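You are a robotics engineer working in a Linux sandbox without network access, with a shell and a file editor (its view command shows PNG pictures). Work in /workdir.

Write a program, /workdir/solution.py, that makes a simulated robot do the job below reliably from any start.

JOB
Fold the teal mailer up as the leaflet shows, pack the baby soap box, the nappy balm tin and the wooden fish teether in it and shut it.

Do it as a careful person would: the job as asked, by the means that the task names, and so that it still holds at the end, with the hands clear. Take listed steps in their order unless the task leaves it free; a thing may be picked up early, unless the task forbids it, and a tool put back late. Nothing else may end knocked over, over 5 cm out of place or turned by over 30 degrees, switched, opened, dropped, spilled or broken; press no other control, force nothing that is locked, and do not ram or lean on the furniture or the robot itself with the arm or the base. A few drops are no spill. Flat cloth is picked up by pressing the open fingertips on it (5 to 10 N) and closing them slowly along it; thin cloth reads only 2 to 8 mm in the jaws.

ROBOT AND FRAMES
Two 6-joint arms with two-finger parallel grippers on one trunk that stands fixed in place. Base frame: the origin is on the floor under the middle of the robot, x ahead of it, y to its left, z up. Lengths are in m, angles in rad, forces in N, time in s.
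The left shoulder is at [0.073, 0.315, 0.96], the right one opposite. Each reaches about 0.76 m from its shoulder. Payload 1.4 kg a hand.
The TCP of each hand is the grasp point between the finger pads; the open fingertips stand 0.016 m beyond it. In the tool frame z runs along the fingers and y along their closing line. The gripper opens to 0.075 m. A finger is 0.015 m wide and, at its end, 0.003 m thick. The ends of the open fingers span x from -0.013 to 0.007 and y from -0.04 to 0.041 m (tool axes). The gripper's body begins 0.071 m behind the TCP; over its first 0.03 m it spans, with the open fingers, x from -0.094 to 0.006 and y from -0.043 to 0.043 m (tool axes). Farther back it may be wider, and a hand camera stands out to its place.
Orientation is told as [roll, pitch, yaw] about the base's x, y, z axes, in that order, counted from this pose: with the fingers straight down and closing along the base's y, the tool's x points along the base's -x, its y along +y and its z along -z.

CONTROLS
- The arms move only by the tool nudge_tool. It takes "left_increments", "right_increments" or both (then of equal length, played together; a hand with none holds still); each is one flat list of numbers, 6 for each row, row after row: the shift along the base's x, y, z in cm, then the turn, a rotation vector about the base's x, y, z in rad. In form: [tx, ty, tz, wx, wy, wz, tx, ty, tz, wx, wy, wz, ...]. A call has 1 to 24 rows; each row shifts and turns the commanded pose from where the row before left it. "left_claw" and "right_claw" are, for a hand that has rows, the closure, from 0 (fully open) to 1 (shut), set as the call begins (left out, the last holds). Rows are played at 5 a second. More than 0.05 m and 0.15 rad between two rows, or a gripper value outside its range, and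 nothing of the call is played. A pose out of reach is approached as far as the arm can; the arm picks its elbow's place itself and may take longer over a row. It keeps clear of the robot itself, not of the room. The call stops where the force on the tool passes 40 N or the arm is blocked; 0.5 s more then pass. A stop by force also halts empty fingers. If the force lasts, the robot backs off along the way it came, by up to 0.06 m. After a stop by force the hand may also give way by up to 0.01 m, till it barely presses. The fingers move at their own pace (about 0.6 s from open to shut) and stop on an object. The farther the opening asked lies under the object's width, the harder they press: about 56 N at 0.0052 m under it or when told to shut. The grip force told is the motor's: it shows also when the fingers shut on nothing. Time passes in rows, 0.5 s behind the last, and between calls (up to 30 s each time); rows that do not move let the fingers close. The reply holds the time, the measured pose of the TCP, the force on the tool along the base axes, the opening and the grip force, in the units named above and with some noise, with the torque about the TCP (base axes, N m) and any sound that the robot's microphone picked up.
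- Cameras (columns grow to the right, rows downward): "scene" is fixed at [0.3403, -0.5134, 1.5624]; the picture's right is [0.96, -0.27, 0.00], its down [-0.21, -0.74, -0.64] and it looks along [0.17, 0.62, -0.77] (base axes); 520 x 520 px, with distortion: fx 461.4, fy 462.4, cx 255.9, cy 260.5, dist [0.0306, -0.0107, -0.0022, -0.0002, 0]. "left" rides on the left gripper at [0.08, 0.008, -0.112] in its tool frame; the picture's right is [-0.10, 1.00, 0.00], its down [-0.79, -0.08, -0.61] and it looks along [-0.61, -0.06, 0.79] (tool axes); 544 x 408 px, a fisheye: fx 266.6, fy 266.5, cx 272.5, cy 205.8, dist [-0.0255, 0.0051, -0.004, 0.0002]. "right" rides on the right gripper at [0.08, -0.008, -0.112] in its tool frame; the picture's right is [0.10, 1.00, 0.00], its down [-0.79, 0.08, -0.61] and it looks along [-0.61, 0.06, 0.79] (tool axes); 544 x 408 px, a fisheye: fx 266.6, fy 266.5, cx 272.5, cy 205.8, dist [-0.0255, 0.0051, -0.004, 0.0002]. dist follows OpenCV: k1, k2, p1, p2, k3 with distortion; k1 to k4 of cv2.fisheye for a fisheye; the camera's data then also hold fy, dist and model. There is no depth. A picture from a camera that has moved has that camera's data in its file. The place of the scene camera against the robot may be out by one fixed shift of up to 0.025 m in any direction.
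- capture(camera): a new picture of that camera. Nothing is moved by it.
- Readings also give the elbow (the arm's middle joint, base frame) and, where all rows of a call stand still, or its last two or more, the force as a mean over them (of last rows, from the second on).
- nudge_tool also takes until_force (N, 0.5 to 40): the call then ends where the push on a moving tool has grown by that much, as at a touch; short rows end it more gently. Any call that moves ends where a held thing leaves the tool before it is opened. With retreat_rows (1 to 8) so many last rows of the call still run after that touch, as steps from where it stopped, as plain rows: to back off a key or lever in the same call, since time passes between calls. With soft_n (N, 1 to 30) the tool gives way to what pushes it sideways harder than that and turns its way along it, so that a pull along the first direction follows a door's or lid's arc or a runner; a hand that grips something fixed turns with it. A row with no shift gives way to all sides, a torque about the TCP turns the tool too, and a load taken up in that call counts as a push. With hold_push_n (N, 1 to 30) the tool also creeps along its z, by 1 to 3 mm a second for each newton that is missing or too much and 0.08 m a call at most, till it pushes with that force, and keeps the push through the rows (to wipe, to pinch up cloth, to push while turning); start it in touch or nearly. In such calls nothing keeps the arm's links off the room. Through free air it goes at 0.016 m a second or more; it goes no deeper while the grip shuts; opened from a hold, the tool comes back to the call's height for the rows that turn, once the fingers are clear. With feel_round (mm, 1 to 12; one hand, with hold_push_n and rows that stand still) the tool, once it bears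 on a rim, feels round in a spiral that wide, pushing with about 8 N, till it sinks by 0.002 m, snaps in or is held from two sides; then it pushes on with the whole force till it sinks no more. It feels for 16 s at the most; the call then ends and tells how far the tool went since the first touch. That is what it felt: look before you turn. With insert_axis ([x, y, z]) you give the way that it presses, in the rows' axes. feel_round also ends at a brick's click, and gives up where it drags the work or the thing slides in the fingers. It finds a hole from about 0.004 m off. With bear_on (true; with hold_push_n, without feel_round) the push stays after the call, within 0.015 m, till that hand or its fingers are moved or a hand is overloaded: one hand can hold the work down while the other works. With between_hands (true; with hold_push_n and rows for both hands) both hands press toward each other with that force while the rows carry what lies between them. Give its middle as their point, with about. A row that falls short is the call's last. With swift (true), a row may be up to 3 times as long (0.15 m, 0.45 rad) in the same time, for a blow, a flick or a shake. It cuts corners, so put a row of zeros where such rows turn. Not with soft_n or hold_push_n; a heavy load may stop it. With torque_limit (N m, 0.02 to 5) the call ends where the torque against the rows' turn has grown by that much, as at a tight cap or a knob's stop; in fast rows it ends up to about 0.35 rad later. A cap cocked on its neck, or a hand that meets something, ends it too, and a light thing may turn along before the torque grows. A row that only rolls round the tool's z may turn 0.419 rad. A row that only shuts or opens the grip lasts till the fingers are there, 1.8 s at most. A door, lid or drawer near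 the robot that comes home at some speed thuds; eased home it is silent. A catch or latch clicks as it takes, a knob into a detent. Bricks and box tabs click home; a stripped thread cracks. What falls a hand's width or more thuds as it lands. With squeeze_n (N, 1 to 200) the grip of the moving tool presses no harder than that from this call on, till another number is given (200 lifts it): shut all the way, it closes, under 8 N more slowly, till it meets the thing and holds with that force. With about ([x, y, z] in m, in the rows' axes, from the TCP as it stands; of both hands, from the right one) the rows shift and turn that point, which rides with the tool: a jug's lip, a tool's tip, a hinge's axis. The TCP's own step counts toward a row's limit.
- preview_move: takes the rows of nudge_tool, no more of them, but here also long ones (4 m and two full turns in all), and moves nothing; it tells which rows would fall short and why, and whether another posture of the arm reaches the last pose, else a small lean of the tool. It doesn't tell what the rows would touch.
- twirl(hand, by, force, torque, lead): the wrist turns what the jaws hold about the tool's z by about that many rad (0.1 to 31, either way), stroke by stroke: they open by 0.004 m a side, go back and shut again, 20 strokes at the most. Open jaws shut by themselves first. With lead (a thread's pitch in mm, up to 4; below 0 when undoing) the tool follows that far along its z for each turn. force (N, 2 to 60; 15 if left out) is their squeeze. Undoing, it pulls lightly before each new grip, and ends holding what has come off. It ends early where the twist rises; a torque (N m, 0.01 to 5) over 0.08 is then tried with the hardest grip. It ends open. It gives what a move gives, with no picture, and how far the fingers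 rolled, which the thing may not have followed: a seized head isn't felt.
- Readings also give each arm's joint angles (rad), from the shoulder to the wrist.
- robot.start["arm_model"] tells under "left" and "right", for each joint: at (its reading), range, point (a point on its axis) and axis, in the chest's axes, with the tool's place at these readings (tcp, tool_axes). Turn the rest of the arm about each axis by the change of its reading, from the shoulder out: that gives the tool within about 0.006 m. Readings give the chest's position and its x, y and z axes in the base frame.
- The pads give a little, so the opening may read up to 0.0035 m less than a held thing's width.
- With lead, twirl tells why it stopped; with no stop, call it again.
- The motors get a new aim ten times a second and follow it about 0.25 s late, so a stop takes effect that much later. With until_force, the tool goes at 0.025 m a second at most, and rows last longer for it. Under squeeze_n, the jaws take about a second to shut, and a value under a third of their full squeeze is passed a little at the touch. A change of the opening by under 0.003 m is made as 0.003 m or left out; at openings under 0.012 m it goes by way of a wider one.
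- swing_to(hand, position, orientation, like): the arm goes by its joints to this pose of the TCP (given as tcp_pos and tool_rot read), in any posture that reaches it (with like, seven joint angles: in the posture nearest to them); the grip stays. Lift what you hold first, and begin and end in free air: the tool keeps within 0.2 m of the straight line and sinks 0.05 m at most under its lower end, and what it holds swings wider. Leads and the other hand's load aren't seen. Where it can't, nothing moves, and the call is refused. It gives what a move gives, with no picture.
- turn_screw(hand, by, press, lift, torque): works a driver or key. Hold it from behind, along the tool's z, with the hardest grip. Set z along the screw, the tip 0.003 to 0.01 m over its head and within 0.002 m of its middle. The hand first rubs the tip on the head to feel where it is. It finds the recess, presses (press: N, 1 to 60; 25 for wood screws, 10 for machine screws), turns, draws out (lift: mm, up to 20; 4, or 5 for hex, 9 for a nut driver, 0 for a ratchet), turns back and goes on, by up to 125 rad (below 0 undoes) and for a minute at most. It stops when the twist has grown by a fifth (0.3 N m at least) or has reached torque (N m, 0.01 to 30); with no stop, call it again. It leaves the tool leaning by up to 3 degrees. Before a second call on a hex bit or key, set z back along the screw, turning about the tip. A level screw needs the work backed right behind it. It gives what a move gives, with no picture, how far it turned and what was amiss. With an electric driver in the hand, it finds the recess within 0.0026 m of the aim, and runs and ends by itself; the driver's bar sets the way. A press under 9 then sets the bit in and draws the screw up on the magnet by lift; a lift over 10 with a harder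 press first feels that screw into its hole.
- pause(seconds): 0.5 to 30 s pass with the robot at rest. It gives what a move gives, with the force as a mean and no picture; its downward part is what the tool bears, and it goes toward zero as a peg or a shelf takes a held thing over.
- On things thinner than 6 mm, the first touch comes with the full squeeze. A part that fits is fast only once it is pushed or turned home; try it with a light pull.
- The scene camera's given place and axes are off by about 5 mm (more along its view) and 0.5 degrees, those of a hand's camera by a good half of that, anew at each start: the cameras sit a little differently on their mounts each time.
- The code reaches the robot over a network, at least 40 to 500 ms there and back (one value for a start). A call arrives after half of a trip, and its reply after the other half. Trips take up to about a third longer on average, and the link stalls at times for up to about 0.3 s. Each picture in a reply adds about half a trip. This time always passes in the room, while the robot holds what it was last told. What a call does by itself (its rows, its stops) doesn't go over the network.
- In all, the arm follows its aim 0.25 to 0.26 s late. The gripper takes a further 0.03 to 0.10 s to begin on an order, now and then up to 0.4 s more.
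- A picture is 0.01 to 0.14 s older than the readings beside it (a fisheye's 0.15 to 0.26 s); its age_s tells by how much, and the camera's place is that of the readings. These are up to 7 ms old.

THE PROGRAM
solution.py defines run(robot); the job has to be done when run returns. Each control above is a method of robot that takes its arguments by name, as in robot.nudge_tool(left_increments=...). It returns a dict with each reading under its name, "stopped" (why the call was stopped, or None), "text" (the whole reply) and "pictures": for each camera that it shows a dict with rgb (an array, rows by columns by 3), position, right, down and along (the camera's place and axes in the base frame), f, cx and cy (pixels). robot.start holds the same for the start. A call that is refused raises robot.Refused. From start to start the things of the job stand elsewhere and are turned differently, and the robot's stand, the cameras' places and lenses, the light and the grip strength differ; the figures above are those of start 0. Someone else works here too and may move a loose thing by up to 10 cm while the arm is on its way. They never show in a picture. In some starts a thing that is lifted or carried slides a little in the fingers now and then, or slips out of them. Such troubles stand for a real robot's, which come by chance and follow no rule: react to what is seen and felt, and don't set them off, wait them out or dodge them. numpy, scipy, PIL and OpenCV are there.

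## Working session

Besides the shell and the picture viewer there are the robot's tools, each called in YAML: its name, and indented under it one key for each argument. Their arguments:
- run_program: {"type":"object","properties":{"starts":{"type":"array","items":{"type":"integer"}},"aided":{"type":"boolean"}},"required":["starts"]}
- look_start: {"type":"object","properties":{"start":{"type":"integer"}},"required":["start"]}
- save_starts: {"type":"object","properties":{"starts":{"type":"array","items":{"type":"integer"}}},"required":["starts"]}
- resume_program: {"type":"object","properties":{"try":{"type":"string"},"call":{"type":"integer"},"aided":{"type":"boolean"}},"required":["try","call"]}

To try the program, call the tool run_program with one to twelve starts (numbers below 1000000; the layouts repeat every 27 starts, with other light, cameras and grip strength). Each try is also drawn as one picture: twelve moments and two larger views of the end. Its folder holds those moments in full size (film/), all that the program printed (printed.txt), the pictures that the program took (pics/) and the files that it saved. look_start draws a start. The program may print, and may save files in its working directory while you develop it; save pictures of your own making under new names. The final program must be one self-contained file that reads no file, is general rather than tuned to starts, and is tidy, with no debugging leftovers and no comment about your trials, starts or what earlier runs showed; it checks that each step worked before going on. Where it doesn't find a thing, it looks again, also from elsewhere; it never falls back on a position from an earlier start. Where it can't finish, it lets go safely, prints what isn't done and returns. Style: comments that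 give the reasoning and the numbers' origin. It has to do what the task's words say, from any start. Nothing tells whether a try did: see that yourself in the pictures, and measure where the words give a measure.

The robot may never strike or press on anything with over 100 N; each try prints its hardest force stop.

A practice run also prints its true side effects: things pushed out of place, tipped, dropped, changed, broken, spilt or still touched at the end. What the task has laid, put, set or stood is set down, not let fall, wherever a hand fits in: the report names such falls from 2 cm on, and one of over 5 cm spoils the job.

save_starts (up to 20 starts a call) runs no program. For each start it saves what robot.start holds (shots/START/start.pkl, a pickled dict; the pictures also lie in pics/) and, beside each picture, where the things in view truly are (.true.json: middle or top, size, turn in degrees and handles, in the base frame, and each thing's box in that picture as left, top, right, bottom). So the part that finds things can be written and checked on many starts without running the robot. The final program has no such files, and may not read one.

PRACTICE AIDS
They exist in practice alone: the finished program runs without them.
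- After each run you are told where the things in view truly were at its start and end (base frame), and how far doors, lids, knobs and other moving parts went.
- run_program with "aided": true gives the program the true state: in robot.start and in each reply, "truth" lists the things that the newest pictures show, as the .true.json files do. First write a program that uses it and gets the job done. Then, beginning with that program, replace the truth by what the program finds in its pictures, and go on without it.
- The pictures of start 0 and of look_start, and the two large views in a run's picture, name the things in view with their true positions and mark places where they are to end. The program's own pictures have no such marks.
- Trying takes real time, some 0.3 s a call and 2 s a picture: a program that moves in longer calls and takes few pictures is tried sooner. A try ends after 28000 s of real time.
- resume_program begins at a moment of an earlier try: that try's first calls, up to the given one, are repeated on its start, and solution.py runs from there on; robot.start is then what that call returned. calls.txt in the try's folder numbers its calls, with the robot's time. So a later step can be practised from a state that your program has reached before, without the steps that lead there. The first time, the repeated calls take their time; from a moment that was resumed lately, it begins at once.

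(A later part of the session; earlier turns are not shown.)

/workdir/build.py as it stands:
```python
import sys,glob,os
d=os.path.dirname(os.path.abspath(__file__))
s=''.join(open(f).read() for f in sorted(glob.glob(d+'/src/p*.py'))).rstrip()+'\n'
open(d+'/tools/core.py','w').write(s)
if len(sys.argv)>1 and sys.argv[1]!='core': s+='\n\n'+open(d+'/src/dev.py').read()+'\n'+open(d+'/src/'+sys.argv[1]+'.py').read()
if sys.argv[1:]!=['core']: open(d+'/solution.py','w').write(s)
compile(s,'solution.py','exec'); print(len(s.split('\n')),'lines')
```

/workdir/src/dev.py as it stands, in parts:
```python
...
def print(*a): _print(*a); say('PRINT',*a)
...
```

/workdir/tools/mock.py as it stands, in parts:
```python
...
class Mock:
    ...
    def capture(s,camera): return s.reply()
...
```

View /workdir/runs/143_start94/film.png

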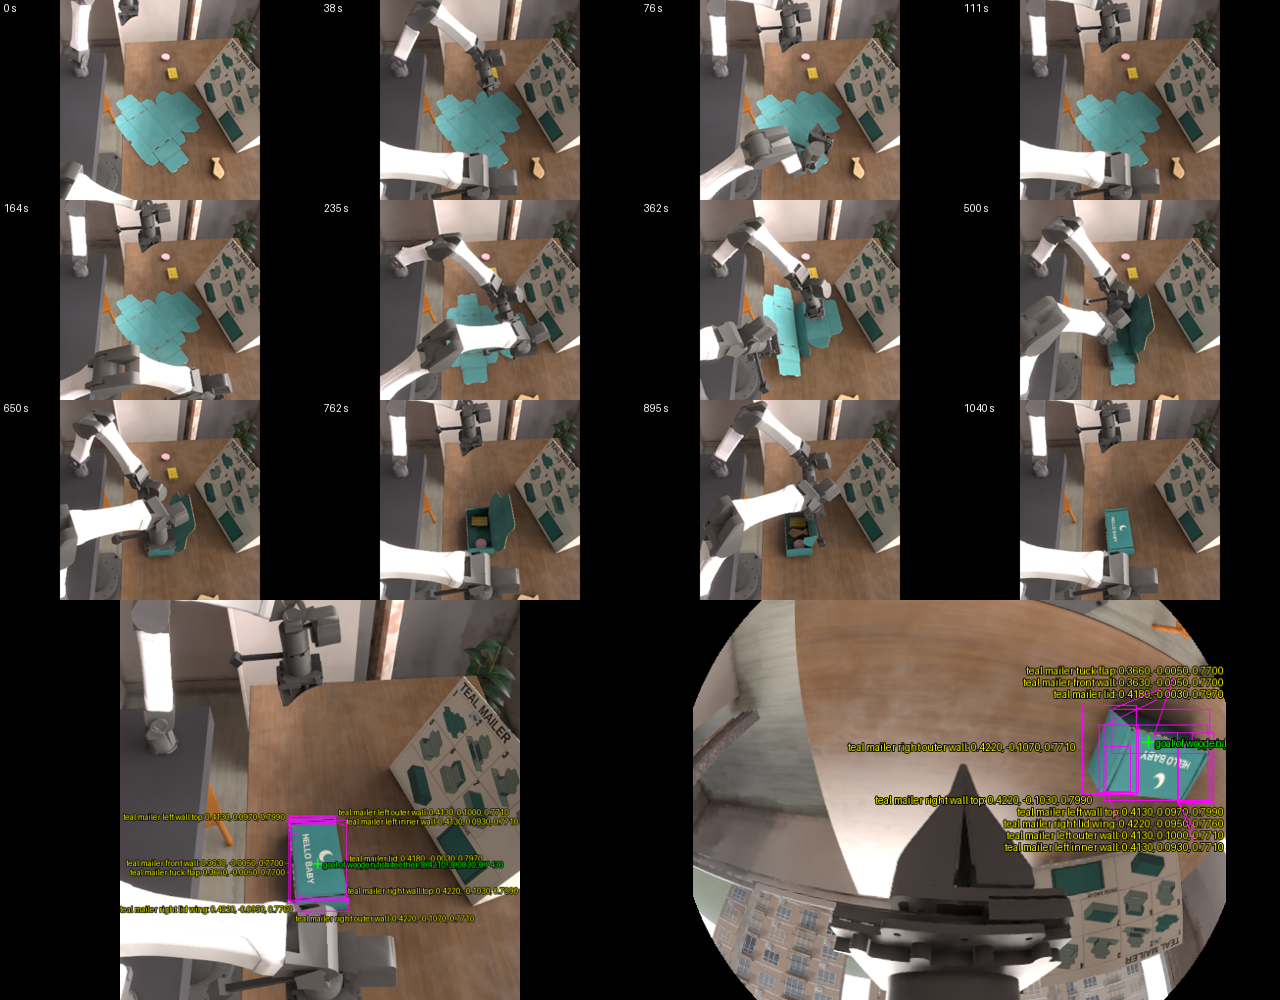

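```bash
cd /workdir && grep -n "def press_on" -A32 src/p4_hand.py; grep -n "def touch" -A32 src/p4_hand.py; grep -n "def follow" -A25 src/p4_hand.py; grep -n "def pinch" -A16 src/p4_hand.py; cat p.sh c.sh; python3 build.py x_all
```

```text
167:    def press_on(self, M, press):
168-        """Hold the card down with shut fingertips."""
169-        self.rise(M[2, 3] + 30)
170-        self.fly(shift(M, 0, 0, 30), jaws=0)
171-        self.touch(M, press)
172-
173-    def touch(self, M, press):
174-        """Step down until the fingers bear near M, press there, and return that pose."""
175-        self.move(shift(M, 0, 0, 5))
176-        idle = min(2, self.force()[2])
177-        for z in np.arange(2, -14, -2.5):
178-            self.move(shift(M, 0, 0, z))
179-            if self.force()[2] > max(7, idle + 6):  # clear of the joints' friction
180-                break
181-        M = at(self.tip(), M[:3, :3])
182-        self.aim, self.push = self.to_base(M), -self.load()
183-        self.move((M, (0, 0, -press)))
184-        return M
185-
186-    def follow(self, M, push, most=14):
187-        """Go to M against a crease, and return the push that should make up for the lag."""
188-        self.move((M, push), step=8)
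189-        lag = M[:3, 3] - self.tip()
190-        levers = self.arm.levers(self.joints()) @ self.axes()
191-        give = 1000 * levers.T @ (levers * (1 / STIFFNESS + FLEX)[:, None])
192-        push = push + 0.8 * np.linalg.solve(give + np.eye(3), lag)
193-        return push * min(1, most / (norm(push) + 1e-9))
194-
195-    def parts(self, own_camera):
196-        """The arm as convex parts in the base frame, for masking it in pictures."""
197-        M, parts = self.place(), hand_parts(self.opening())
198-        if own_camera:
199-            return [apply(M, part) for part in parts]
173:    def touch(self, M, press):
174-        """Step down until the fingers bear near M, press there, and return that pose."""
175-        self.move(shift(M, 0, 0, 5))
176-        idle = min(2, self.force()[2])
177-        for z in np.arange(2, -14, -2.5):
178-            self.move(shift(M, 0, 0, z))
179-            if self.force()[2] > max(7, idle + 6):  # clear of the joints' friction
180-                break
181-        M = at(self.tip(), M[:3, :3])
182-        self.aim, self.push = self.to_base(M), -self.load()
183-        self.move((M, (0, 0, -press)))
184-        return M
185-
186-    def follow(self, M, push, most=14):
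187-        """Go to M against a crease, and return the push that should make up for the lag."""
188-        self.move((M, push), step=8)
189-        lag = M[:3, 3] - self.tip()
190-        levers = self.arm.levers(self.joints()) @ self.axes()
191-        give = 1000 * levers.T @ (levers * (1 / STIFFNESS + FLEX)[:, None])
192-        push = push + 0.8 * np.linalg.solve(give + np.eye(3), lag)
193-        return push * min(1, most / (norm(push) + 1e-9))
194-
195-    def parts(self, own_camera):
196-        """The arm as convex parts in the base frame, for masking it in pictures."""
197-        M, parts = self.place(), hand_parts(self.opening())
198-        if own_camera:
199-            return [apply(M, part) for part in parts]
200-        parts.append(block((-20, 98), (-22, 22), (-108, -150)))
201-        cube, joints = block(*[(-42, 42)] * 3), self.arm.forward(self.joints())[1]
202-        return ([apply(M, part) for part in parts]
203-                + [np.vstack([a + cube, b + cube]) for a, b in zip(joints[1:], joints[2:])])
204-
205-
186:    def follow(self, M, push, most=14):
187-        """Go to M against a crease, and return the push that should make up for the lag."""
188-        self.move((M, push), step=8)
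189-        lag = M[:3, 3] - self.tip()
190-        levers = self.arm.levers(self.joints()) @ self.axes()
191-        give = 1000 * levers.T @ (levers * (1 / STIFFNESS + FLEX)[:, None])
192-        push = push + 0.8 * np.linalg.solve(give + np.eye(3), lag)
193-        return push * min(1, most / (norm(push) + 1e-9))
194-
195-    def parts(self, own_camera):
196-        """The arm as convex parts in the base frame, for masking it in pictures."""
197-        M, parts = self.place(), hand_parts(self.opening())
198-        if own_camera:
199-            return [apply(M, part) for part in parts]
200-        parts.append(block((-20, 98), (-22, 22), (-108, -150)))
201-        cube, joints = block(*[(-42, 42)] * 3), self.arm.forward(self.joints())[1]
202-        return ([apply(M, part) for part in parts]
203-                + [np.vstack([a + cube, b + cube]) for a, b in zip(joints[1:], joints[2:])])
204-
205-
206-class Rig:
207-    """The robot's two hands and cameras, and what is known of the mailer."""
208-
209-    def __init__(self, robot):
210-        self.robot, self.reply = robot, robot.start
211-        self.box, self.angles = HOME, {}
151:    def pinch(self, what):
152-        self.grip(0)
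153-        if not self.holds_card():
154-            raise Failed('the %s hand missed the %s' % (self.name, what))
155-
156-    def relax(self):
157-        """Stop pushing, and stay where the fingertips are."""
158-        self.aim, self.push = self.place(), FREE
159-        self.move(self.goal())
160-
161-    def withdraw(self, jaws, distance):
162-        if self.push.any():
163-            self.relax()
164-        self.grip(jaws)
165-        self.move(backed(self.goal(), distance), step=12)
166-
167-    def press_on(self, M, press):
#!/bin/bash
# p.sh RUN: retries and results
for d in runs/$1_*; do echo "--- $d"; grep "PRINT\|look FAILED\|^   !" $d/log.txt | grep -v "heard: a click$\|held thing left the tool; the commanded pose is now the measured one$" | cut -c1-170; done
#!/bin/bash
# c.sh run_start [n]: closing trace
sed -n '/==== fold_tuck/,$p' runs/$1/log.txt | grep -v "^ *File\|Traceback\|^    [a-z~^]\|let_go\|relax\|lower_lid:\|fold_tuck:\|pinch_tuck:" | sed 's/  */ /g; s/?//g; s/ w[lr]=8[4-9]//g; s/lag //; s/stopped in row.*left the tool.*/slip/' | cut -c1-150 | head -${2:-50}
2184 lines
```

run_program:
  starts: [94]
  aided: true

```text
start 94: the program ran to its end; ended at 1002 s after 621 calls; force stops 0; side effects: none; picture: runs/144_start94/film.png
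truly, at the start (base frame, m): teal mailer middle [0.377, 0.026, 0.741], turned -56.0 degrees; baby soap box middle [0.519, 0.36, 0.749], turned 94.0 degrees; teal mailer inside top [0.38, 0.029, 0.743], turned -56.0 degrees; nappy balm tin middle [0.491, 0.491, 0.749], turned -19.0 degrees; wooden fish teether middle [0.653, -0.179, 0.749], turned -90.0 degrees; teal mailer right front ear middle [0.378, -0.122, 0.741], turned to -0.0 degrees (shut 90.0, open 0.0); teal mailer right inner wall middle [0.486, -0.137, 0.741], turned to 0.0 degrees (shut 90.0, open 0.0); teal mailer right wall top middle [0.469, -0.11, 0.741], turned to 0.0 degrees (shut 90.0, open 0.0); teal mailer right outer wall middle [0.451, -0.084, 0.741], turned to -0.0 degrees (shut 90.0, open 0.0)
truly, at the end (base frame, m): teal mailer middle [0.395, 0.001, 0.741], turned -89.0 degrees; baby soap box middle [0.399, 0.056, 0.752], turned 178.0 degrees; teal mailer inside top [0.399, 0.001, 0.743], turned -89.0 degrees; nappy balm tin middle [0.401, -0.059, 0.752], turned -15.0 degrees; wooden fish teether middle [0.399, 0.001, 0.752], turned -176.0 degrees; teal mailer right wall top middle [0.398, -0.099, 0.799], turned to 93.2 degrees (shut 90.0, open 0.0); teal mailer left wall top middle [0.393, 0.101, 0.799], turned to 92.7 degrees (shut 90.0, open 0.0); teal mailer right outer wall middle [0.398, -0.103, 0.771], turned to 89.5 degrees (shut 90.0, open 0.0); teal mailer right inner wall middle [0.398, -0.096, 0.771], turned to 86.1 degrees (shut 90.0, open 0.0); teal mailer right lid wing middle [0.398, -0.089, 0.776], turned to 94.5 degrees (shut 90.0, open 0.0); teal mailer left outer wall middle [0.393, 0.104, 0.771], turned to 89.5 degrees (shut 90.0, open 0.0); teal mailer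 left inner wall middle [0.393, 0.097, 0.771], turned to 86.6 degrees (shut 90.0, open 0.0); teal mailer lid middle [0.396, 0.001, 0.797], turned to 91.1 degrees (shut 90.0, open 0.0); teal mailer front wall middle [0.341, 0.0, 0.77], turned to 89.1 degrees (shut 90.0, open 0.0); teal mailer tuck flap middle [0.344, 0.0, 0.769], turned to 88.4 degrees (shut 90.0, open 0.0); teal mailer back wall middle [0.449, 0.002, 0.771], turned to 91.3 degrees (shut 90.0, open 0.0)
truly, parts that move: teal mailer right front ear turns from 90 (shut) to 0 (open) degrees: -0 at the start, -0 to 172 on the way, 89.5 at the end; teal mailer right inner wall turns from 90 (shut) to 0 (open) degrees: 0 at the start, 0 to 110.5 on the way, 86.1 at the end; teal mailer right wall top turns from 90 (shut) to 0 (open) degrees: 0 at the start, 0 to 100.4 on the way, 93.2 at the end; teal mailer right outer wall turns from 90 (shut) to 0 (open) degrees: -0 at the start, -0 to 90.4 on the way, 89.5 at the end; teal mailer left lid wing turns from 90 (shut) to 0 (open) degrees: 0 at the start, 0 to 169.2 on the way, 89.5 at the end; teal mailer left back ear turns from 90 (shut) to 0 (open) degrees: 0 at the start, -40.2 to 164.3 on the way, 89.5 at the end; teal mailer left inner wall turns from 90 (shut) to 0 (open) degrees: 0 at the start, 0 to 110.5 on the way, 86.6 at the end; teal mailer left wall top turns from 90 (shut) to 0 (open) degrees: 0 at the start, 0 to 99.4 on the way, 92.7 at the end
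ok 621
```

```bash
cd /workdir && python3 build.py && cmp solution.py v/solution_142.py && cmp solution.py runs/143_start94/solution.py && echo "final build restored, identical to the one tried"; sed -n '/==== raise_back/,/==== raise_front/p' runs/144_start94/log.txt | sed 's/  */ /g' | cut -c1-190 | head -50
```

```text
2036 lines
final build restored, identical to the one tried
==== raise_back at call 162, t=258, real 129
#172 touch left [ 15.6 -28.9 7.3] F [-1. 2. 18.]
#175 look raise_back right 158/170 err (1 -0 0.1) moved (0 -1 -0.0) wr 50/49 | off: 
 #177 raise_back:1395 r [135 170 54] lag [-1 1 -2] F [ 0 -3 1] op 20.0 
 #178 raise_back:1396 r [105 171 19] lag [ 1 1 -2] F [ 1 -2 1] op 20.0 
 #179 raise_back:1397 r [104 171 19] lag [ 1 0 -2] F [1 0 2] op 2.0 
 #180 raise_back:1401 r [109 166 45] lag [-1 -3 4] F [-3 4 -3] op 2.0 
 #181 raise_back:1401 r [110 154 72] lag [-2 -7 3] F [-5 5 -7] op 2.0 
 #182 raise_back:1401 r [110 137 91] lag [ -2 -12 1] F [-2 7 -5] op 2.0 
 #183 raise_back:1401 r [113 111 101] lag [ -4 -15 2] F [ 1 6 -3] op 2.0 
 #184 raise_back:1401 r [116 84 108] lag [ -5 -17 -3] F [6 9 0] op 2.2 
 #185 raise_back:1401 r [116 43 107] lag [-2 -5 -6] F [9 7 2] op 2.2 
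 #186 raise_back:1401 r [117 13 93] lag [-1 0 -4] F [11 8 4] op 2.2 
 #187 raise_back:1401 r [116 0 87] lag [ 3 -1 -10] F [ 5 6 12] op 2.2 
 #188 raise_back:1401 r [116 -6 79] lag [ 4 -1 -15] F [12 7 20] op 2.2 
 #189 raise_back:1401 r [115 -11 70] lag [ 7 1 -15] F [ 6 8 22] op 2.2 
 #190 raise_back:1401 r [116 -12 69] lag [ 8 2 -13] F [ 3 7 22] op 2.2 
 #191 raise_back:1406 r [108 73 115] lag [-1 -1 -1] F [3 0 3] op 2.0 
 #192 raise_back:1409 r [107 73 113] lag [0 0 0] F [1 1 0] op 25.2 
 #193 raise_back:1409 r [139 48 133] lag [ 0 -1 1] F [-1 3 -2] op 25.2 
#196 look raise_back right 190/203 err (-0 -0 0.4) moved (-3 -1 -0.2) back 83/86 lid -19/-22 wr 13/15 ber -44/-40 bel -40/-40 | off: 
==== raise_front at call 198, t=309, real 174
```

```bash
cd /workdir && grep -n "def play\|def move\|def send\|def call" src/p4_hand.py; sed -n 60,150p src/p4_hand.py
```

```text
111:    def move(self, *keys, step=10, jaws=None, **options):
220:    def call(self, control, **arguments):
227:    def play(self, paths, jaws, **options):

    def lag(self):
        return norm(self.goal()[:3, 3] - self.tip())

    def force(self):
        return self.axes().T @ self.load()

    def opening(self):
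        return 1000 * self.rig.reply[self.name + '_opening']

    def margin(self, *poses):
        """The least room that these poses leave to the joints' limits and the robot's trunk."""
        room = []
        for M in map(self.to_base, poses):
            corners = apply(M, [(78, 0, -128), (-46, 0, -206), (-92, 0, -96)])
            trunk = np.maximum(corners[:, 0] - 190, corners[:, 2] - 920).min()
            room += [self.arm.solve(inverse(self.arm.stand()) @ M)[1], trunk / 125]
        return min(room)

    def order(self, M, push):
        """The command that brings the fingertips to M (base frame) while they push with `push`.

        At the end of its reach, the hand leans towards the shoulder as far as it has to.
        """
        x, y, _ = M[:3, 3] - self.arm.points[0]
        across = np.array([y, -x, 0]) / np.hypot(x, y)
        for lean in np.radians(range(0, 15)):
            leant = about(M[:3, 3], spin(across, lean)) @ M
            true = self.arm.solve(inverse(self.arm.stand()) @ leant)[0]
            q = true - self.arm.misreading(true - self.arm.misreading(true))
            q += (1 / STIFFNESS + FLEX) * (self.arm.levers(q) @ push)
            q[-1] = np.clip(q[-1], *self.arm.limits[-1] + (0.03, -0.03))
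            command = shift(self.arm.forward(q)[0], *-self.sag)
            miss = norm((self.arm.stand() @ self.arm.forward(true)[0] - M)[:3, 3])
            if self.arm.solve(command)[1] > 0.01 and miss < 10:
                return command @ inverse(TIP)
        raise Failed('a pose is out of the reach of the %s arm' % self.name)

    def plan(self, keys, step):
        """Commands through the keys, each a pose or a (pose, force), `step` mm apart."""
        rows = []
        for key in keys:
            M, push = key if isinstance(key, tuple) else (key, FREE)
            M, push, A = self.to_base(M), self.axes() @ push, self.aim
            n = int(np.ceil(max(1, norm((M - A)[:3, 3]) / step, norm(push - self.push) / 5,
                                norm(turn_between(A, M)) / min(0.12, 0.012 * step))))
            rows += [self.order(blend(A, M, t), self.push + t * (push - self.push))
                     for t in np.arange(1, n + 1) / n]
            self.aim, self.push = M, push
        return rows

    def move(self, *keys, step=10, jaws=None, **options):
        self.rig.play({self: self.plan(keys, step)}, {self: jaws}, **options)

    def travel(self, *keys, jaws=None):
        """A quick move through free air, which also shows how far the arm sags."""
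        self.move(*keys, step=35, jaws=jaws)
        self.sag = self.sag + 0.3 * ((self.read() - self.command)[:3, 3] - self.sag)

    def arc(self, M):
        """The way to M by even joint turns, which stays within reach, kept from dipping."""
        a, b = self.arm.solve(self.aim)[0], self.arm.solve(self.to_base(M))[0]
        n, floor = int(np.abs(b - a).max() / 0.3) + 1, min(self.goal()[2, 3], M[2, 3])
        keys = [self.to_own(self.arm.forward(a + (b - a) * i / n)[0]) for i in range(1, n)]
        return [shift(K, 0, 0, max(0, floor - K[2, 3])) for K in keys] + [M]

    def fly(self, M, jaws=None):
        self.travel(*self.arc(M), jaws=jaws)

    def rise(self, z):
        if self.goal()[2, 3] < z:
            self.move(shift(self.goal(), 0, 0, z - self.goal()[2, 3]), step=20)

    def lower(self, z):
        """Go straight down to the height z in short steps; stay where something bears the hand."""
        while self.goal()[2, 3] > z + 0.1:
            self.move(shift(self.goal(), 0, 0, -min(11, self.goal()[2, 3] - z)))
            if self.force()[2] > 8:
                return self.relax()

    def rest(self):
        if norm((self.goal() - self.fixed(REST))[:3, 3]) > 20:
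            self.rise(130)
            self.fly(self.fixed(REST))

    def grip(self, jaws, **options):
        self.rig.play({self: [self.command]}, {self: jaws}, **options)

    def holds_card(self):
        return self.jaws == 0 and 1.2 < self.opening() < 5
```

```bash
cd /workdir && cat > solution.py <<'E'
def run(robot):
    s = robot.start
    print('stopped:', s.get('stopped'))
    for k in ('time_s', 'left_tcp_pos', 'left_wrist_force', 'right_tcp_pos', 'right_wrist_force'):
        print(k, s.get(k))
    robot.capture(camera='scene')
E
```

```text
(no output)
```

resume_program:
  try: "143_start94"
  call: 176

```text
start 94: the program ran to its end; ended at 280 s after 1 calls; force stops 1, the hardest at 40 N; side effects: gift mailer is still touched; gift mailer right dust is still touched; picture: runs/145_start94/film.png
truly, at the start (base frame, m): teal mailer middle [0.377, 0.026, 0.741], turned -56.0 degrees; baby soap box middle [0.519, 0.36, 0.749], turned 94.0 degrees; teal mailer inside top [0.38, 0.029, 0.743], turned -56.0 degrees; nappy balm tin middle [0.491, 0.491, 0.749], turned -19.0 degrees; wooden fish teether middle [0.653, -0.179, 0.749], turned -90.0 degrees; teal mailer right front ear middle [0.378, -0.122, 0.741], turned to -0.0 degrees (shut 90.0, open 0.0); teal mailer right inner wall middle [0.486, -0.137, 0.741], turned to 0.0 degrees (shut 90.0, open 0.0); teal mailer right wall top middle [0.469, -0.11, 0.741], turned to 0.0 degrees (shut 90.0, open 0.0); teal mailer right outer wall middle [0.451, -0.084, 0.741], turned to -0.0 degrees (shut 90.0, open 0.0)
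truly, at the end (base frame, m): teal mailer middle [0.349, 0.011, 0.773], turned -85.0 degrees; baby soap box middle [0.519, 0.36, 0.749], turned 94.0 degrees; teal mailer inside top [0.353, 0.011, 0.774], turned -85.0 degrees; nappy balm tin middle [0.491, 0.491, 0.749], turned -19.0 degrees; wooden fish teether middle [0.586, -0.302, 0.749], turned -179.0 degrees; teal mailer right lid wing middle [0.524, -0.078, 0.762], turned to 53.1 degrees (shut 90.0, open 0.0); teal mailer front wall middle [0.267, 0.003, 0.777], turned to 0.4 degrees (shut 90.0, open 0.0); teal mailer right back ear middle [0.441, -0.103, 0.749], turned to 0.5 degrees (shut 90.0, open 0.0); teal mailer left front ear middle [0.257, 0.125, 0.796], turned to 0.0 degrees (shut 90.0, open 0.0); teal mailer left outer wall middle [0.337, 0.142, 0.793], turned to 0.1 degrees (shut 90.0, open 0.0); teal mailer lid middle [0.512, 0.027, 0.762], turned to -1.4 degrees (shut 90.0, open 0.0); teal mailer back wall middle [0.431, 0.019, 0.768], turned to -1.0 degrees (shut 90.0, open 0.0); teal mailer tuck flap middle [0.589, 0.035, 0.756], turned to 1.3 degrees (shut 90.0, open 0.0); teal mailer left wall top middle [0.335, 0.173, 0.799], turned to -0.0 degrees (shut 90.0, open 0.0); teal mailer right front ear middle [0.278, -0.118, 0.758], turned to 0.4 degrees (shut 90.0, open 0.0); teal mailer left back ear middle [0.419, 0.141, 0.788], turned to 0.1 degrees (shut 90.0, open 0.0)
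truly, parts that move: teal mailer right front ear turns from 90 (shut) to 0 (open) degrees: -0 at the start, -0 to 0.4 on the way, 0.4 at the end; teal mailer right inner wall turns from 90 (shut) to 0 (open) degrees: 0 at the start, 0 to 0 on the way, 0 at the end; teal mailer right wall top turns from 90 (shut) to 0 (open) degrees: 0 at the start, 0 to 0.1 on the way, 0.1 at the end; teal mailer right outer wall turns from 90 (shut) to 0 (open) degrees: -0 at the start, -0 to 0.4 on the way, 0.4 at the end; teal mailer left lid wing turns from 90 (shut) to 0 (open) degrees: 0 at the start, 0 to 0.2 on the way, 0.2 at the end; teal mailer left back ear turns from 90 (shut) to 0 (open) degrees: 0 at the start, 0 to 0.1 on the way, 0.1 at the end; teal mailer left inner wall turns from 90 (shut) to 0 (open) degrees: 0 at the start, 0 to 0 on the way, -0 at the end; teal mailer left wall top turns from 90 (shut) to 0 (open) degrees: 0 at the start, 0 to 0 on the way, -0 at the end
stopped: None
time_s 279.4
left_tcp_pos [0.3061, 0.0212, 0.8037]
left_wrist_force [8.0, -3.9, -2.9]
right_tcp_pos [0.5292, -0.0927, 0.7788]
right_wrist_force [-6.2, 2.1, 2.7]
```

```bash
cd /workdir && cp solution.py /tmp/peek.py && cp v/solution_142.py solution.py && ls -td runs/* | head -1 | xargs -I{} ls {} {}/pics
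```

```text
runs/145_start94:
calls.txt
film
film.png
pics
printed.txt
solution.py

runs/145_start94/pics:
211_scene.json
211_scene.png
```

View /workdir/runs/145_start94/film.png

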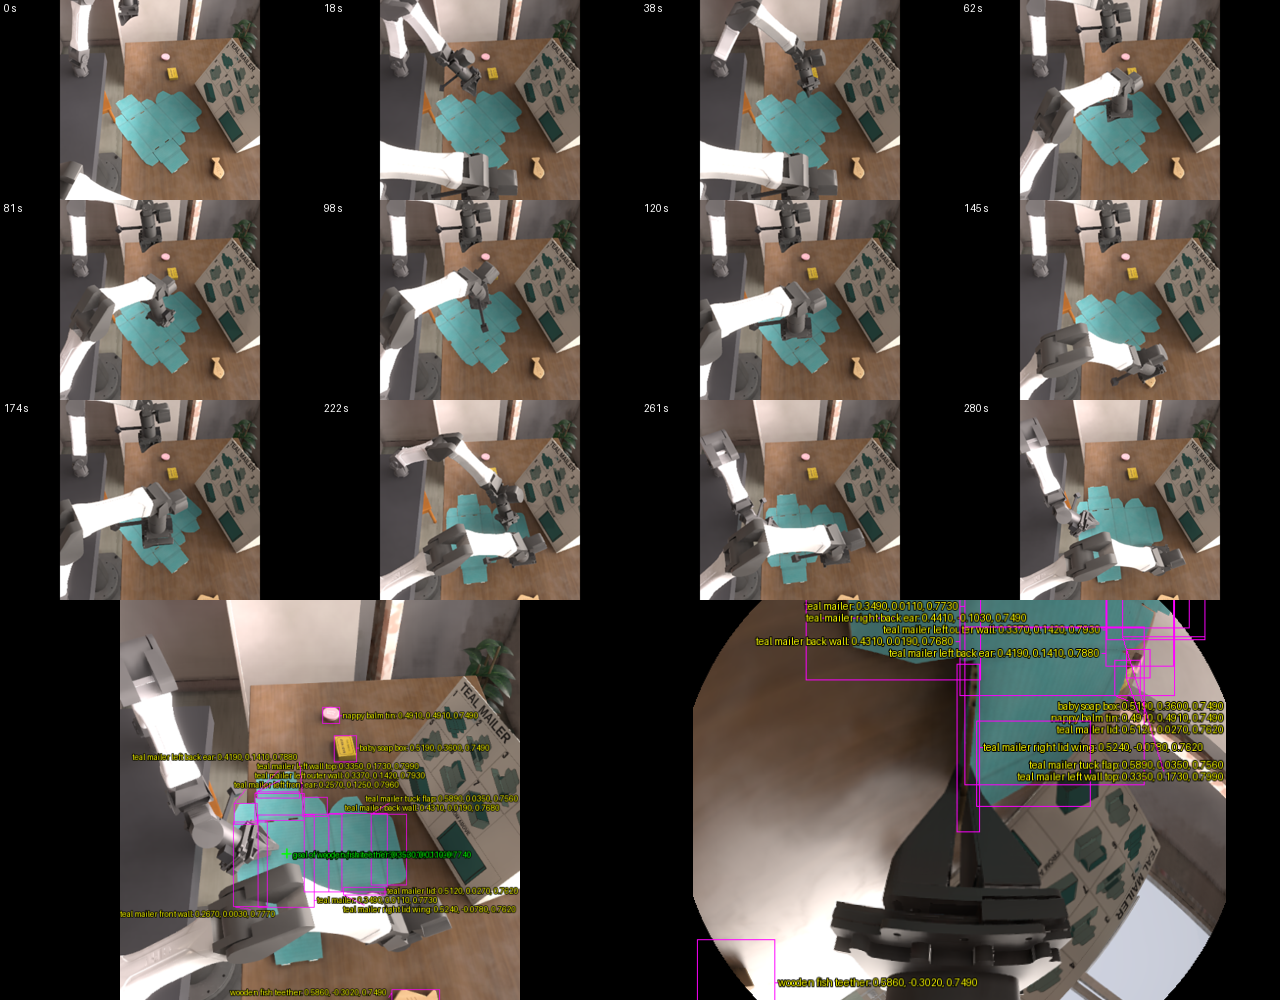

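```bash
cd /workdir && sed -n 1,75p src/p6_fold.py; sed -n 220,262p src/p4_hand.py; sed -n '/==== lift_wing/,/==== raise_back/p' runs/144_start94/log.txt | sed 's/  */ /g' | cut -c1-190 | head -50
```

```text
# ----------------------------------------------------------------------------------- folding
# A crease springs back by 13 degrees and by two fifths of the rest, so each is folded far beyond
# its place, or else held there by the next panel.

OVERVIEW = pose((160, -50, 180), -90, 5)  # sees the whole mailer, from beside the raised lid
WORKPLACE = on_table(410, 0, -90)  # for the mailer, once its walls stand
BY_THE_WING = pose((180, 110, 100), -90, 10, 10)


def look(rig, hand, spreads, M=OVERVIEW, slide=8, guesses=({},)):
    """Measure the mailer's place and the creases named in `spreads` from the pose M.

    `guesses` are the states that it may be in, each as the angles that differ from those known.
    """
    def fit_picture():
        view = rig.view(hand)
        return max((measure(view, rig.box, {**rig.angles, **guess}, spreads, slide)
                    for guess in guesses), key=lambda fit: fit.score)

    if M is not None:
        hand.fly(M)
    fit = fit_picture()
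    if M is not None and not fit.good(0.68):  # a true fit finds some four fifths of its edges
        hand.fly(shift(M, 30, -15, 35))
        fit = fit_picture()
    if not fit.good(0.5):
        raise Failed('the mailer does not look as it should')
    rig.box, rig.angles = fit.box, fit.angles
    return fit


def by_wing(angle, radius, level, side):
    """Shut fingertips on a circle round the crease of the flat lid's wing."""
    return pose((92.3, 172, level) + ry(-angle) @ (radius, 0, 0), -90, 17, side)


def lift_wing(rig):
    """Raise a lid wing, which is short enough to be rubbed up, as a handle for the back wall."""
    hand = rig.right
    look(rig, hand, {'wing right': 10})
    rig.left.press_on(pose((-10, 165, 4), -20, 40), 20)
    # Pressed against the cut edge, 49 mm from the crease, the fingertips take it up by friction.
    hand.fly(by_wing(0, 58, 40, 12), jaws=0)
    level = hand.touch(by_wing(0, 58, 0, 12), 3)[2, 3]
    hand.move((by_wing(0, 47, level, 12), (-3, 0, -3)), step=3)
    edge = hand.tip()[0] - 92.3
    hand.move((by_wing(0, edge, level, 12), (-10, 0, -2)))
    hand.move(*[(by_wing(a, edge, level, 12), ry(-a) @ (-10, 0, 0)) for a in range(7, 43, 7)],
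              step=3)
    hand.move(by_wing(42, edge + 10, level, 12), by_wing(42, edge + 14, level + 20, 12), step=6)
    # That leaves a gap under it, for a leaning hand to go in and sweep it over.
    hand.travel(by_wing(30, 70, 0, 45))
    level = hand.touch(by_wing(0, 57, 0, 45), 2)[2, 3]
    hand.move((by_wing(0, 44, level, 45), (0, 0, -1)), step=4)
    hand.move(*[by_wing(a, r, level, 45) for a, r in ((15, 41), (30, 39), (50, 37), (98, 36))],
              step=5)
    hand.move(*[by_wing(a, r, level, 45) for a, r in ((70, 36), (40, 38), (35, 70))], step=8)
    rig.angles['wing right'] = 48
    look(rig, hand, {'wing right': 20}, BY_THE_WING)
    if rig.angles['wing right'] < 30:
        raise Failed('the lid wing has not come up')


def on_wing(back, lid, wing, lean, out=0):
    """A fork on the wing, its tips 20 mm from the crease; `lean` swings the hand in its plane."""
    grip = pose((124.3 + out, 168, 0), -90, lean, 90)
    return panel('wing right', back, lid, wing) @ backed(grip, -12)


# Back wall, lid, wing and lean on the way over: the lid trails, as its crease bends under the pull.
OVER_THE_BACK = [(18, -3, 44, 17), (38, -12, 40, 14), (58, -24, 34, 5), (80, -35, 26, -8),
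                 (100, -42, 16, -18), (120, -47, 6, -24), (140, -52, -4, -28),
                 (155, -58, -12, -28), (168, -66, -16, -28), (176, -72, -16, -28)]


    def call(self, control, **arguments):
        try:
            self.reply = getattr(self.robot, control)(**arguments)
        except self.robot.Refused as refusal:
            raise Failed('the robot refused a move: %s' % refusal)
        self.heard += ' '.join(re.findall(r'heard: (.*)', self.reply['text']))

    def play(self, paths, jaws, **options):
        """Send the hands' commands as rows of increments, 24 at a time."""
        paths = {hand: list(path) for hand, path in paths.items()}
        while any(paths.values()):
            arguments, sent = {}, {}
            for hand, path in paths.items():
                sent[hand] = rows = [hand.command]
                while path and len(rows) <= 24:
                    A, B = rows[-1], path[0]
                    size = max(norm((B - A)[:3, 3]) / ROW[0], norm(turn_between(A, B)) / ROW[1])
                    rows.append(path.pop(0) if size <= 1 else blend(A, B, 1 / np.ceil(size)))
            for hand, rows in sent.items():
                rows += rows[-1:] * (max(map(len, sent.values())) - len(rows))
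                arguments[hand.name + '_increments'] = [
                    float(x) for A, B in zip(rows, rows[1:])
                    for x in np.r_[(B - A)[:3, 3] / 10, turn_between(A, B)]]
                if jaws.get(hand) is not None:
                    hand.jaws = jaws[hand]
                    arguments[hand.name + '_claw'] = float(1 - np.clip(hand.jaws, 0, 75) / 75)
            before = {hand: hand.read() for hand in self.hands}
            self.call('nudge_tool', **arguments, **options)
            for hand, rows in self.unplayed(sent, before).items():
                paths[hand] = rows + paths.get(hand, [])

    def unplayed(self, sent, before):
        """Note what the last call has made of the commands, and return the rows still to play."""
        text, stopped = self.reply['text'], self.reply['stopped']
        # Card sliding out of the fingers does no harm, but it makes each arm stay where it is. A
        # hand that was only pressing then springs back a little, and has to take up its push again.
        slip = re.search(r'stopped in row (\d+).*held thing left', text)
        if slip and not self.carried:
            left = {}
            for hand in self.hands:
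                if hand in sent:
                    left[hand], hand.command = sent[hand][int(slip[1]):], hand.read()
                else:
==== lift_wing at call 124, t=204, real 96
#127 look lift_wing right 241/249 err (-1 -0 0.1) moved (-1 -1 0.2) wr 0/0? | off: 
#135 touch left [-13.1 167.3 8.4] F [ 1. 1. 22.]
 #136 lift_wing:1355 r [153 169 39] lag [-3 3 1] F [ 2 -6 0] op 0.0 
#142 touch right [151.2 170.9 2.3] F [-1. 4. 4.]
 #143 lift_wing:1357 r [146 172 4] lag [-6 0 -1] F [5 2 4] op 0.0 
 #144 lift_wing:1359 r [146 169 1] lag [0 3 1] F [ 8 -3 0] op 0.0 
 #145 lift_wing:1360 r [115 164 33] lag [17 8 5] F [ 1 -1 -1] op 0.0 
 #146 lift_wing:1362 r [142 173 66] lag [ 1 -1 1] F [-1 4 -1] op 0.0 
 #147 lift_wing:1364 r [155 172 37] lag [-2 0 -2] F [0 0 2] op 0.0 
#154 touch right [149.3 170.8 3.3] F [1. 4. 1.]
 #155 lift_wing:1366 r [144 171 4] lag [-7 1 0] F [ 7 -2 5] op 0.0 
 #156 lift_wing:1367 r [ 92 173 33] lag [-5 -1 6] F [ 3 -1 -1] op 0.0 
 #157 lift_wing:1369 r [149 173 41] lag [ 1 -1 3] F [-1 0 -2] op 0.0 
#160 look lift_wing right 117/126 err (-1 -2 0.0) moved (2 1 -0.1) wr 50/49 | off: 
==== raise_back at call 162, t=258, real 129
```

```bash
cd /workdir && sed -n 250,285p src/p4_hand.py; cat > solution.py <<'E'
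def run(robot):
    s = robot.start
    print('stopped:', s.get('stopped'))
    print('text:', ' | '.join(l for l in str(s.get('text')).split('\n') if 'joint' not in l and 'chest' not in l and 'elbow' not in l)[:700])
    for k in ('time_s', 'left_tcp_pos', 'left_wrist_force', 'right_tcp_pos', 'right_wrist_force', 'right_opening'):
        print(k, s.get(k))
E
```

```text
    def unplayed(self, sent, before):
        """Note what the last call has made of the commands, and return the rows still to play."""
        text, stopped = self.reply['text'], self.reply['stopped']
        # Card sliding out of the fingers does no harm, but it makes each arm stay where it is. A
        # hand that was only pressing then springs back a little, and has to take up its push again.
        slip = re.search(r'stopped in row (\d+).*held thing left', text)
        if slip and not self.carried:
            left = {}
            for hand in self.hands:
                if hand in sent:
                    left[hand], hand.command = sent[hand][int(slip[1]):], hand.read()
                else:
                    left[hand] = [blend(before[hand], hand.command, t) for t in (0.5, 0.8, 1)]
                    hand.command = before[hand]
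            return left
        if stopped:
            for hand in self.hands:
                hand.restart()
            raise Failed('a move was stopped (%s)' % stopped)
        # A row that falls short ends the call, and only that hand's command changes.
        shorts = re.findall(
            r'(left|right) hand out of reach.*?row (\d+).*?([\d.]+) m and ([\d.]+) rad', text)
        last = min([int(short[1]) for short in shorts] + [max(map(len, sent.values())) - 1])
        for hand, rows in sent.items():
            hand.command = rows[last]
        for name, _, metres, rad in shorts:
            hand = getattr(self, name)
            hand.command = hand.read()
            if float(metres) > 0.012 or float(rad) > 0.15:
                hand.restart()
                raise Failed('a pose is out of the reach of the %s arm' % name)
        return {hand: rows[last + 1:] for hand, rows in sent.items()}

    def view(self, hand):
        """A picture from this hand at rest, its camera placed by the arm's calibration."""
```

resume_program:
  try: "143_start94"
  call: 174

```text
start 94: the program ran to its end; ended at 277 s after 0 calls; force stops 1, the hardest at 40 N; side effects: gift mailer is still touched; gift mailer right dust is still touched; picture: runs/146_start94/film.png
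truly, at the start (base frame, m): teal mailer middle [0.377, 0.026, 0.741], turned -56.0 degrees; baby soap box middle [0.519, 0.36, 0.749], turned 94.0 degrees; teal mailer inside top [0.38, 0.029, 0.743], turned -56.0 degrees; nappy balm tin middle [0.491, 0.491, 0.749], turned -19.0 degrees; wooden fish teether middle [0.653, -0.179, 0.749], turned -90.0 degrees; teal mailer right front ear middle [0.378, -0.122, 0.741], turned to -0.0 degrees (shut 90.0, open 0.0); teal mailer right inner wall middle [0.486, -0.137, 0.741], turned to 0.0 degrees (shut 90.0, open 0.0); teal mailer right wall top middle [0.469, -0.11, 0.741], turned to 0.0 degrees (shut 90.0, open 0.0); teal mailer right outer wall middle [0.451, -0.084, 0.741], turned to -0.0 degrees (shut 90.0, open 0.0)
truly, at the end (base frame, m): teal mailer middle [0.38, 0.007, 0.742], turned -87.0 degrees; baby soap box middle [0.519, 0.36, 0.749], turned 94.0 degrees; teal mailer inside top [0.384, 0.007, 0.744], turned -87.0 degrees; nappy balm tin middle [0.491, 0.491, 0.749], turned -19.0 degrees; wooden fish teether middle [0.586, -0.302, 0.749], turned -179.0 degrees; teal mailer right lid wing middle [0.55, -0.092, 0.757], turned to 48.5 degrees (shut 90.0, open 0.0); teal mailer front wall middle [0.297, 0.003, 0.743], turned to 0.4 degrees (shut 90.0, open 0.0); teal mailer right back ear middle [0.468, -0.113, 0.742], turned to 0.5 degrees (shut 90.0, open 0.0); teal mailer left front ear middle [0.292, 0.126, 0.744], turned to 0.0 degrees (shut 90.0, open 0.0); teal mailer lid middle [0.544, 0.015, 0.742], turned to 0.0 degrees (shut 90.0, open 0.0); teal mailer left outer wall middle [0.374, 0.139, 0.743], turned to 0.1 degrees (shut 90.0, open 0.0); teal mailer back wall middle [0.463, 0.011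, 0.742], turned to 0.0 degrees (shut 90.0, open 0.0); teal mailer tuck flap middle [0.622, 0.018, 0.742], turned to 0.1 degrees (shut 90.0, open 0.0); teal mailer right front ear middle [0.304, -0.121, 0.742], turned to 0.2 degrees (shut 90.0, open 0.0); teal mailer left wall top middle [0.372, 0.171, 0.744], turned to -0.0 degrees (shut 90.0, open 0.0); teal mailer right outer wall middle [0.386, -0.126, 0.742], turned to 0.4 degrees (shut 90.0, open 0.0)
truly, parts that move: teal mailer right front ear turns from 90 (shut) to 0 (open) degrees: -0 at the start, -0 to 0.2 on the way, 0.2 at the end; teal mailer right inner wall turns from 90 (shut) to 0 (open) degrees: 0 at the start, 0 to 0 on the way, 0 at the end; teal mailer right wall top turns from 90 (shut) to 0 (open) degrees: 0 at the start, 0 to 0.1 on the way, 0.1 at the end; teal mailer right outer wall turns from 90 (shut) to 0 (open) degrees: -0 at the start, -0 to 0.4 on the way, 0.4 at the end; teal mailer left lid wing turns from 90 (shut) to 0 (open) degrees: 0 at the start, 0 to 0.2 on the way, 0.2 at the end; teal mailer left back ear turns from 90 (shut) to 0 (open) degrees: 0 at the start, 0 to 0.1 on the way, 0.1 at the end; teal mailer left inner wall turns from 90 (shut) to 0 (open) degrees: 0 at the start, 0 to 0 on the way, -0 at the end; teal mailer left wall top turns from 90 (shut) to 0 (open) degrees: 0 at the start, 0 to 0 on the way, -0 at the end
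stopped: None
text: time_s: 276.6 | left_tcp_pos: [0.3315, 0.0176, 0.7599] | left_tool_rot: [0.812, -0.246, -1.657] | left_wrist_force: [0.3, -0.6, -2.3] | left_wrist_torque: [-0.07, -0.06, 0.03] | left_opening: 0.0 | left_finger_force: 43.2 | right_tcp_pos: [0.5509, -0.1008, 0.7757] | right_tool_rot: [0.785, -0.209, -0.182] | right_wrist_force: [-3.5, -0.7, 2.1] | right_wrist_torque: [-0.07, 0.04, 0.15] | right_opening: 0.002 | right_finger_force: 58.1 | stops so far: 1, the hardest at 40 N
time_s 276.6
left_tcp_pos [0.3315, 0.0176, 0.7599]
left_wrist_force [0.3, -0.6, -2.3]
right_tcp_pos [0.5509, -0.1008, 0.7757]
right_wrist_force [-3.5, -0.7, 2.1]
right_opening 0.002
```

resume_program:
  try: "143_start94"
  call: 175

```text
start 94: the program ran to its end; ended at 278 s after 0 calls; force stops 0; side effects: gift mailer is still touched; gift mailer right dust is still touched; picture: runs/147_start94/film.png
truly, at the start (base frame, m): teal mailer middle [0.377, 0.026, 0.741], turned -56.0 degrees; baby soap box middle [0.519, 0.36, 0.749], turned 94.0 degrees; teal mailer inside top [0.38, 0.029, 0.743], turned -56.0 degrees; nappy balm tin middle [0.491, 0.491, 0.749], turned -19.0 degrees; wooden fish teether middle [0.653, -0.179, 0.749], turned -90.0 degrees; teal mailer right front ear middle [0.378, -0.122, 0.741], turned to -0.0 degrees (shut 90.0, open 0.0); teal mailer right inner wall middle [0.486, -0.137, 0.741], turned to 0.0 degrees (shut 90.0, open 0.0); teal mailer right wall top middle [0.469, -0.11, 0.741], turned to 0.0 degrees (shut 90.0, open 0.0); teal mailer right outer wall middle [0.451, -0.084, 0.741], turned to -0.0 degrees (shut 90.0, open 0.0)
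truly, at the end (base frame, m): teal mailer middle [0.379, 0.006, 0.741], turned -87.0 degrees; baby soap box middle [0.519, 0.36, 0.749], turned 94.0 degrees; teal mailer inside top [0.383, 0.006, 0.743], turned -87.0 degrees; nappy balm tin middle [0.491, 0.491, 0.749], turned -19.0 degrees; wooden fish teether middle [0.586, -0.302, 0.749], turned -179.0 degrees; teal mailer right lid wing middle [0.549, -0.091, 0.757], turned to 47.9 degrees (shut 90.0, open 0.0); teal mailer front wall middle [0.296, 0.002, 0.742], turned to 0.4 degrees (shut 90.0, open 0.0); teal mailer right back ear middle [0.467, -0.113, 0.742], turned to 0.5 degrees (shut 90.0, open 0.0); teal mailer left front ear middle [0.29, 0.125, 0.742], turned to 0.0 degrees (shut 90.0, open 0.0); teal mailer lid middle [0.543, 0.015, 0.742], turned to -0.1 degrees (shut 90.0, open 0.0); teal mailer left outer wall middle [0.371, 0.138, 0.742], turned to 0.1 degrees (shut 90.0, open 0.0); teal mailer back wall middle [0.462, 0.011, 0.742], turned to 0.1 degrees (shut 90.0, open 0.0); teal mailer tuck flap middle [0.62, 0.019, 0.742], turned to 0.1 degrees (shut 90.0, open 0.0); teal mailer right front ear middle [0.304, -0.122, 0.742], turned to 0.4 degrees (shut 90.0, open 0.0); teal mailer left wall top middle [0.37, 0.171, 0.742], turned to -0.0 degrees (shut 90.0, open 0.0); teal mailer right outer wall middle [0.386, -0.126, 0.742], turned to 0.4 degrees (shut 90.0, open 0.0)
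truly, parts that move: teal mailer right front ear turns from 90 (shut) to 0 (open) degrees: -0 at the start, -0 to 0.4 on the way, 0.4 at the end; teal mailer right inner wall turns from 90 (shut) to 0 (open) degrees: 0 at the start, 0 to 0 on the way, 0 at the end; teal mailer right wall top turns from 90 (shut) to 0 (open) degrees: 0 at the start, 0 to 0 on the way, 0 at the end; teal mailer right outer wall turns from 90 (shut) to 0 (open) degrees: -0 at the start, -0 to 0.4 on the way, 0.4 at the end; teal mailer right lid wing turns from 90 (shut) to 0 (open) degrees: 48.5 at the start, 47.9 to 48.5 on the way, 47.9 at the end; teal mailer front wall turns from 90 (shut) to 0 (open) degrees: 0.4 at the start, 0.4 to 0.4 on the way, 0.4 at the end; teal mailer right back ear turns from 90 (shut) to 0 (open) degrees: 0.5 at the start, 0.5 to 0.5 on the way, 0.5 at the end; teal mailer left front ear turns from 90 (shut) to 0 (open) degrees: 0 at the start, 0 to 0 on the way, 0 at the end
stopped: None
text: time_s: 277.7 | left_tcp_pos: [0.337, 0.0166, 0.7671] | left_tool_rot: [0.852, -0.246, -1.655] | left_wrist_force: [1.3, -1.3, 2.5] | left_mean force: [0.87, -0.22, 1.86] | left_wrist_torque: [-0.05, -0.02, 0.03] | left_opening: 0.0246 | left_finger_force: 0.2 | right_tcp_pos: [0.5502, -0.1004, 0.7755] | right_tool_rot: [0.787, -0.208, -0.18] | right_wrist_force: [-3.9, -0.9, 2.4] | right_mean force: [-2.81, -1.02, 1.1] | right_wrist_torque: [0.0, 0.04, 0.14] | right_opening: 0.002 | right_finger_force: 57.7 | stops so far: 1, the hardest at 40 N
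time_s 277.7
left_tcp_pos [0.337, 0.0166, 0.7671]
left_wrist_force [1.3, -1.3, 2.5]
right_tcp_pos [0.5502, -0.1004, 0.7755]
right_wrist_force [-3.9, -0.9, 2.4]
right_opening 0.002
```

```bash
cd /workdir && cp solution.py /tmp/peek.py && cp v/solution_142.py solution.py
```

```text
(no output)
```

```bash
cd /workdir && cp /tmp/peek.py solution.py
```

```text
(no output)
```

resume_program:
  try: "143_start94"
  call: 166

```text
start 94: the program ran to its end; ended at 267 s after 0 calls; force stops 0; side effects: gift mailer is still touched; picture: runs/148_start94/film.png
truly, at the start (base frame, m): teal mailer middle [0.377, 0.026, 0.741], turned -56.0 degrees; baby soap box middle [0.519, 0.36, 0.749], turned 94.0 degrees; teal mailer inside top [0.38, 0.029, 0.743], turned -56.0 degrees; nappy balm tin middle [0.491, 0.491, 0.749], turned -19.0 degrees; wooden fish teether middle [0.653, -0.179, 0.749], turned -90.0 degrees; teal mailer right front ear middle [0.378, -0.122, 0.741], turned to -0.0 degrees (shut 90.0, open 0.0); teal mailer right inner wall middle [0.486, -0.137, 0.741], turned to 0.0 degrees (shut 90.0, open 0.0); teal mailer right wall top middle [0.469, -0.11, 0.741], turned to 0.0 degrees (shut 90.0, open 0.0); teal mailer right outer wall middle [0.451, -0.084, 0.741], turned to -0.0 degrees (shut 90.0, open 0.0)
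truly, at the end (base frame, m): teal mailer middle [0.38, 0.006, 0.741], turned -87.0 degrees; baby soap box middle [0.519, 0.36, 0.749], turned 94.0 degrees; teal mailer inside top [0.384, 0.006, 0.743], turned -87.0 degrees; nappy balm tin middle [0.491, 0.491, 0.749], turned -19.0 degrees; wooden fish teether middle [0.586, -0.302, 0.749], turned -179.0 degrees; teal mailer front wall middle [0.297, 0.002, 0.742], turned to 0.1 degrees (shut 90.0, open 0.0); teal mailer left front ear middle [0.293, 0.126, 0.742], turned to 0.0 degrees (shut 90.0, open 0.0); teal mailer left outer wall middle [0.374, 0.139, 0.741], turned to 0.0 degrees (shut 90.0, open 0.0); teal mailer back wall middle [0.463, 0.01, 0.741], turned to -0.0 degrees (shut 90.0, open 0.0); teal mailer right back ear middle [0.467, -0.113, 0.742], turned to 0.1 degrees (shut 90.0, open 0.0); teal mailer right lid wing middle [0.55, -0.092, 0.757], turned to 47.0 degrees (shut 90.0, open 0.0); teal mailer right front ear middle [0.304, -0.121, 0.742], turned to 0.1 degrees (shut 90.0, open 0.0); teal mailer left wall top middle [0.372, 0.171, 0.742], turned to -0.0 degrees (shut 90.0, open 0.0); teal mailer right outer wall middle [0.386, -0.126, 0.742], turned to 0.0 degrees (shut 90.0, open 0.0); teal mailer right inner wall middle [0.389, -0.19, 0.742], turned to 0.0 degrees (shut 90.0, open 0.0); teal mailer right wall top middle [0.388, -0.159, 0.742], turned to 0.1 degrees (shut 90.0, open 0.0)
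truly, parts that move: teal mailer right front ear turns from 90 (shut) to 0 (open) degrees: -0 at the start, -0 to 0.1 on the way, 0.1 at the end; teal mailer right inner wall turns from 90 (shut) to 0 (open) degrees: 0 at the start, 0 to 0 on the way, 0 at the end; teal mailer right wall top turns from 90 (shut) to 0 (open) degrees: 0 at the start, 0 to 0.1 on the way, 0.1 at the end; teal mailer right outer wall turns from 90 (shut) to 0 (open) degrees: -0 at the start, -0 to -0 on the way, 0 at the end; teal mailer left lid wing turns from 90 (shut) to 0 (open) degrees: 0 at the start, 0 to 0.2 on the way, 0.2 at the end; teal mailer left back ear turns from 90 (shut) to 0 (open) degrees: 0 at the start, 0 to 0.1 on the way, 0.1 at the end; teal mailer left inner wall turns from 90 (shut) to 0 (open) degrees: 0 at the start, 0 to 0 on the way, -0 at the end; teal mailer left wall top turns from 90 (shut) to 0 (open) degrees: 0 at the start, 0 to 0 on the way, -0 at the end
stopped: None
text: time_s: 266.9 | left_tcp_pos: [0.3279, 0.0211, 0.7527] | left_tool_rot: [0.786, -0.232, -1.657] | left_wrist_force: [-1.2, -1.3, 18.8] | left_wrist_torque: [0.01, -0.22, 0.02] | left_opening: 0.0 | left_finger_force: 43.0 | right_tcp_pos: [0.4992, -0.1668, 0.8558] | right_tool_rot: [0.209, -0.181, -0.035] | right_wrist_force: [2.7, 0.9, 0.3] | right_wrist_torque: [-0.02, 0.0, 0.04] | right_opening: 0.0 | right_finger_force: 44.6
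time_s 266.9
left_tcp_pos [0.3279, 0.0211, 0.7527]
left_wrist_force [-1.2, -1.3, 18.8]
right_tcp_pos [0.4992, -0.1668, 0.8558]
right_wrist_force [2.7, 0.9, 0.3]
right_opening 0.0
```

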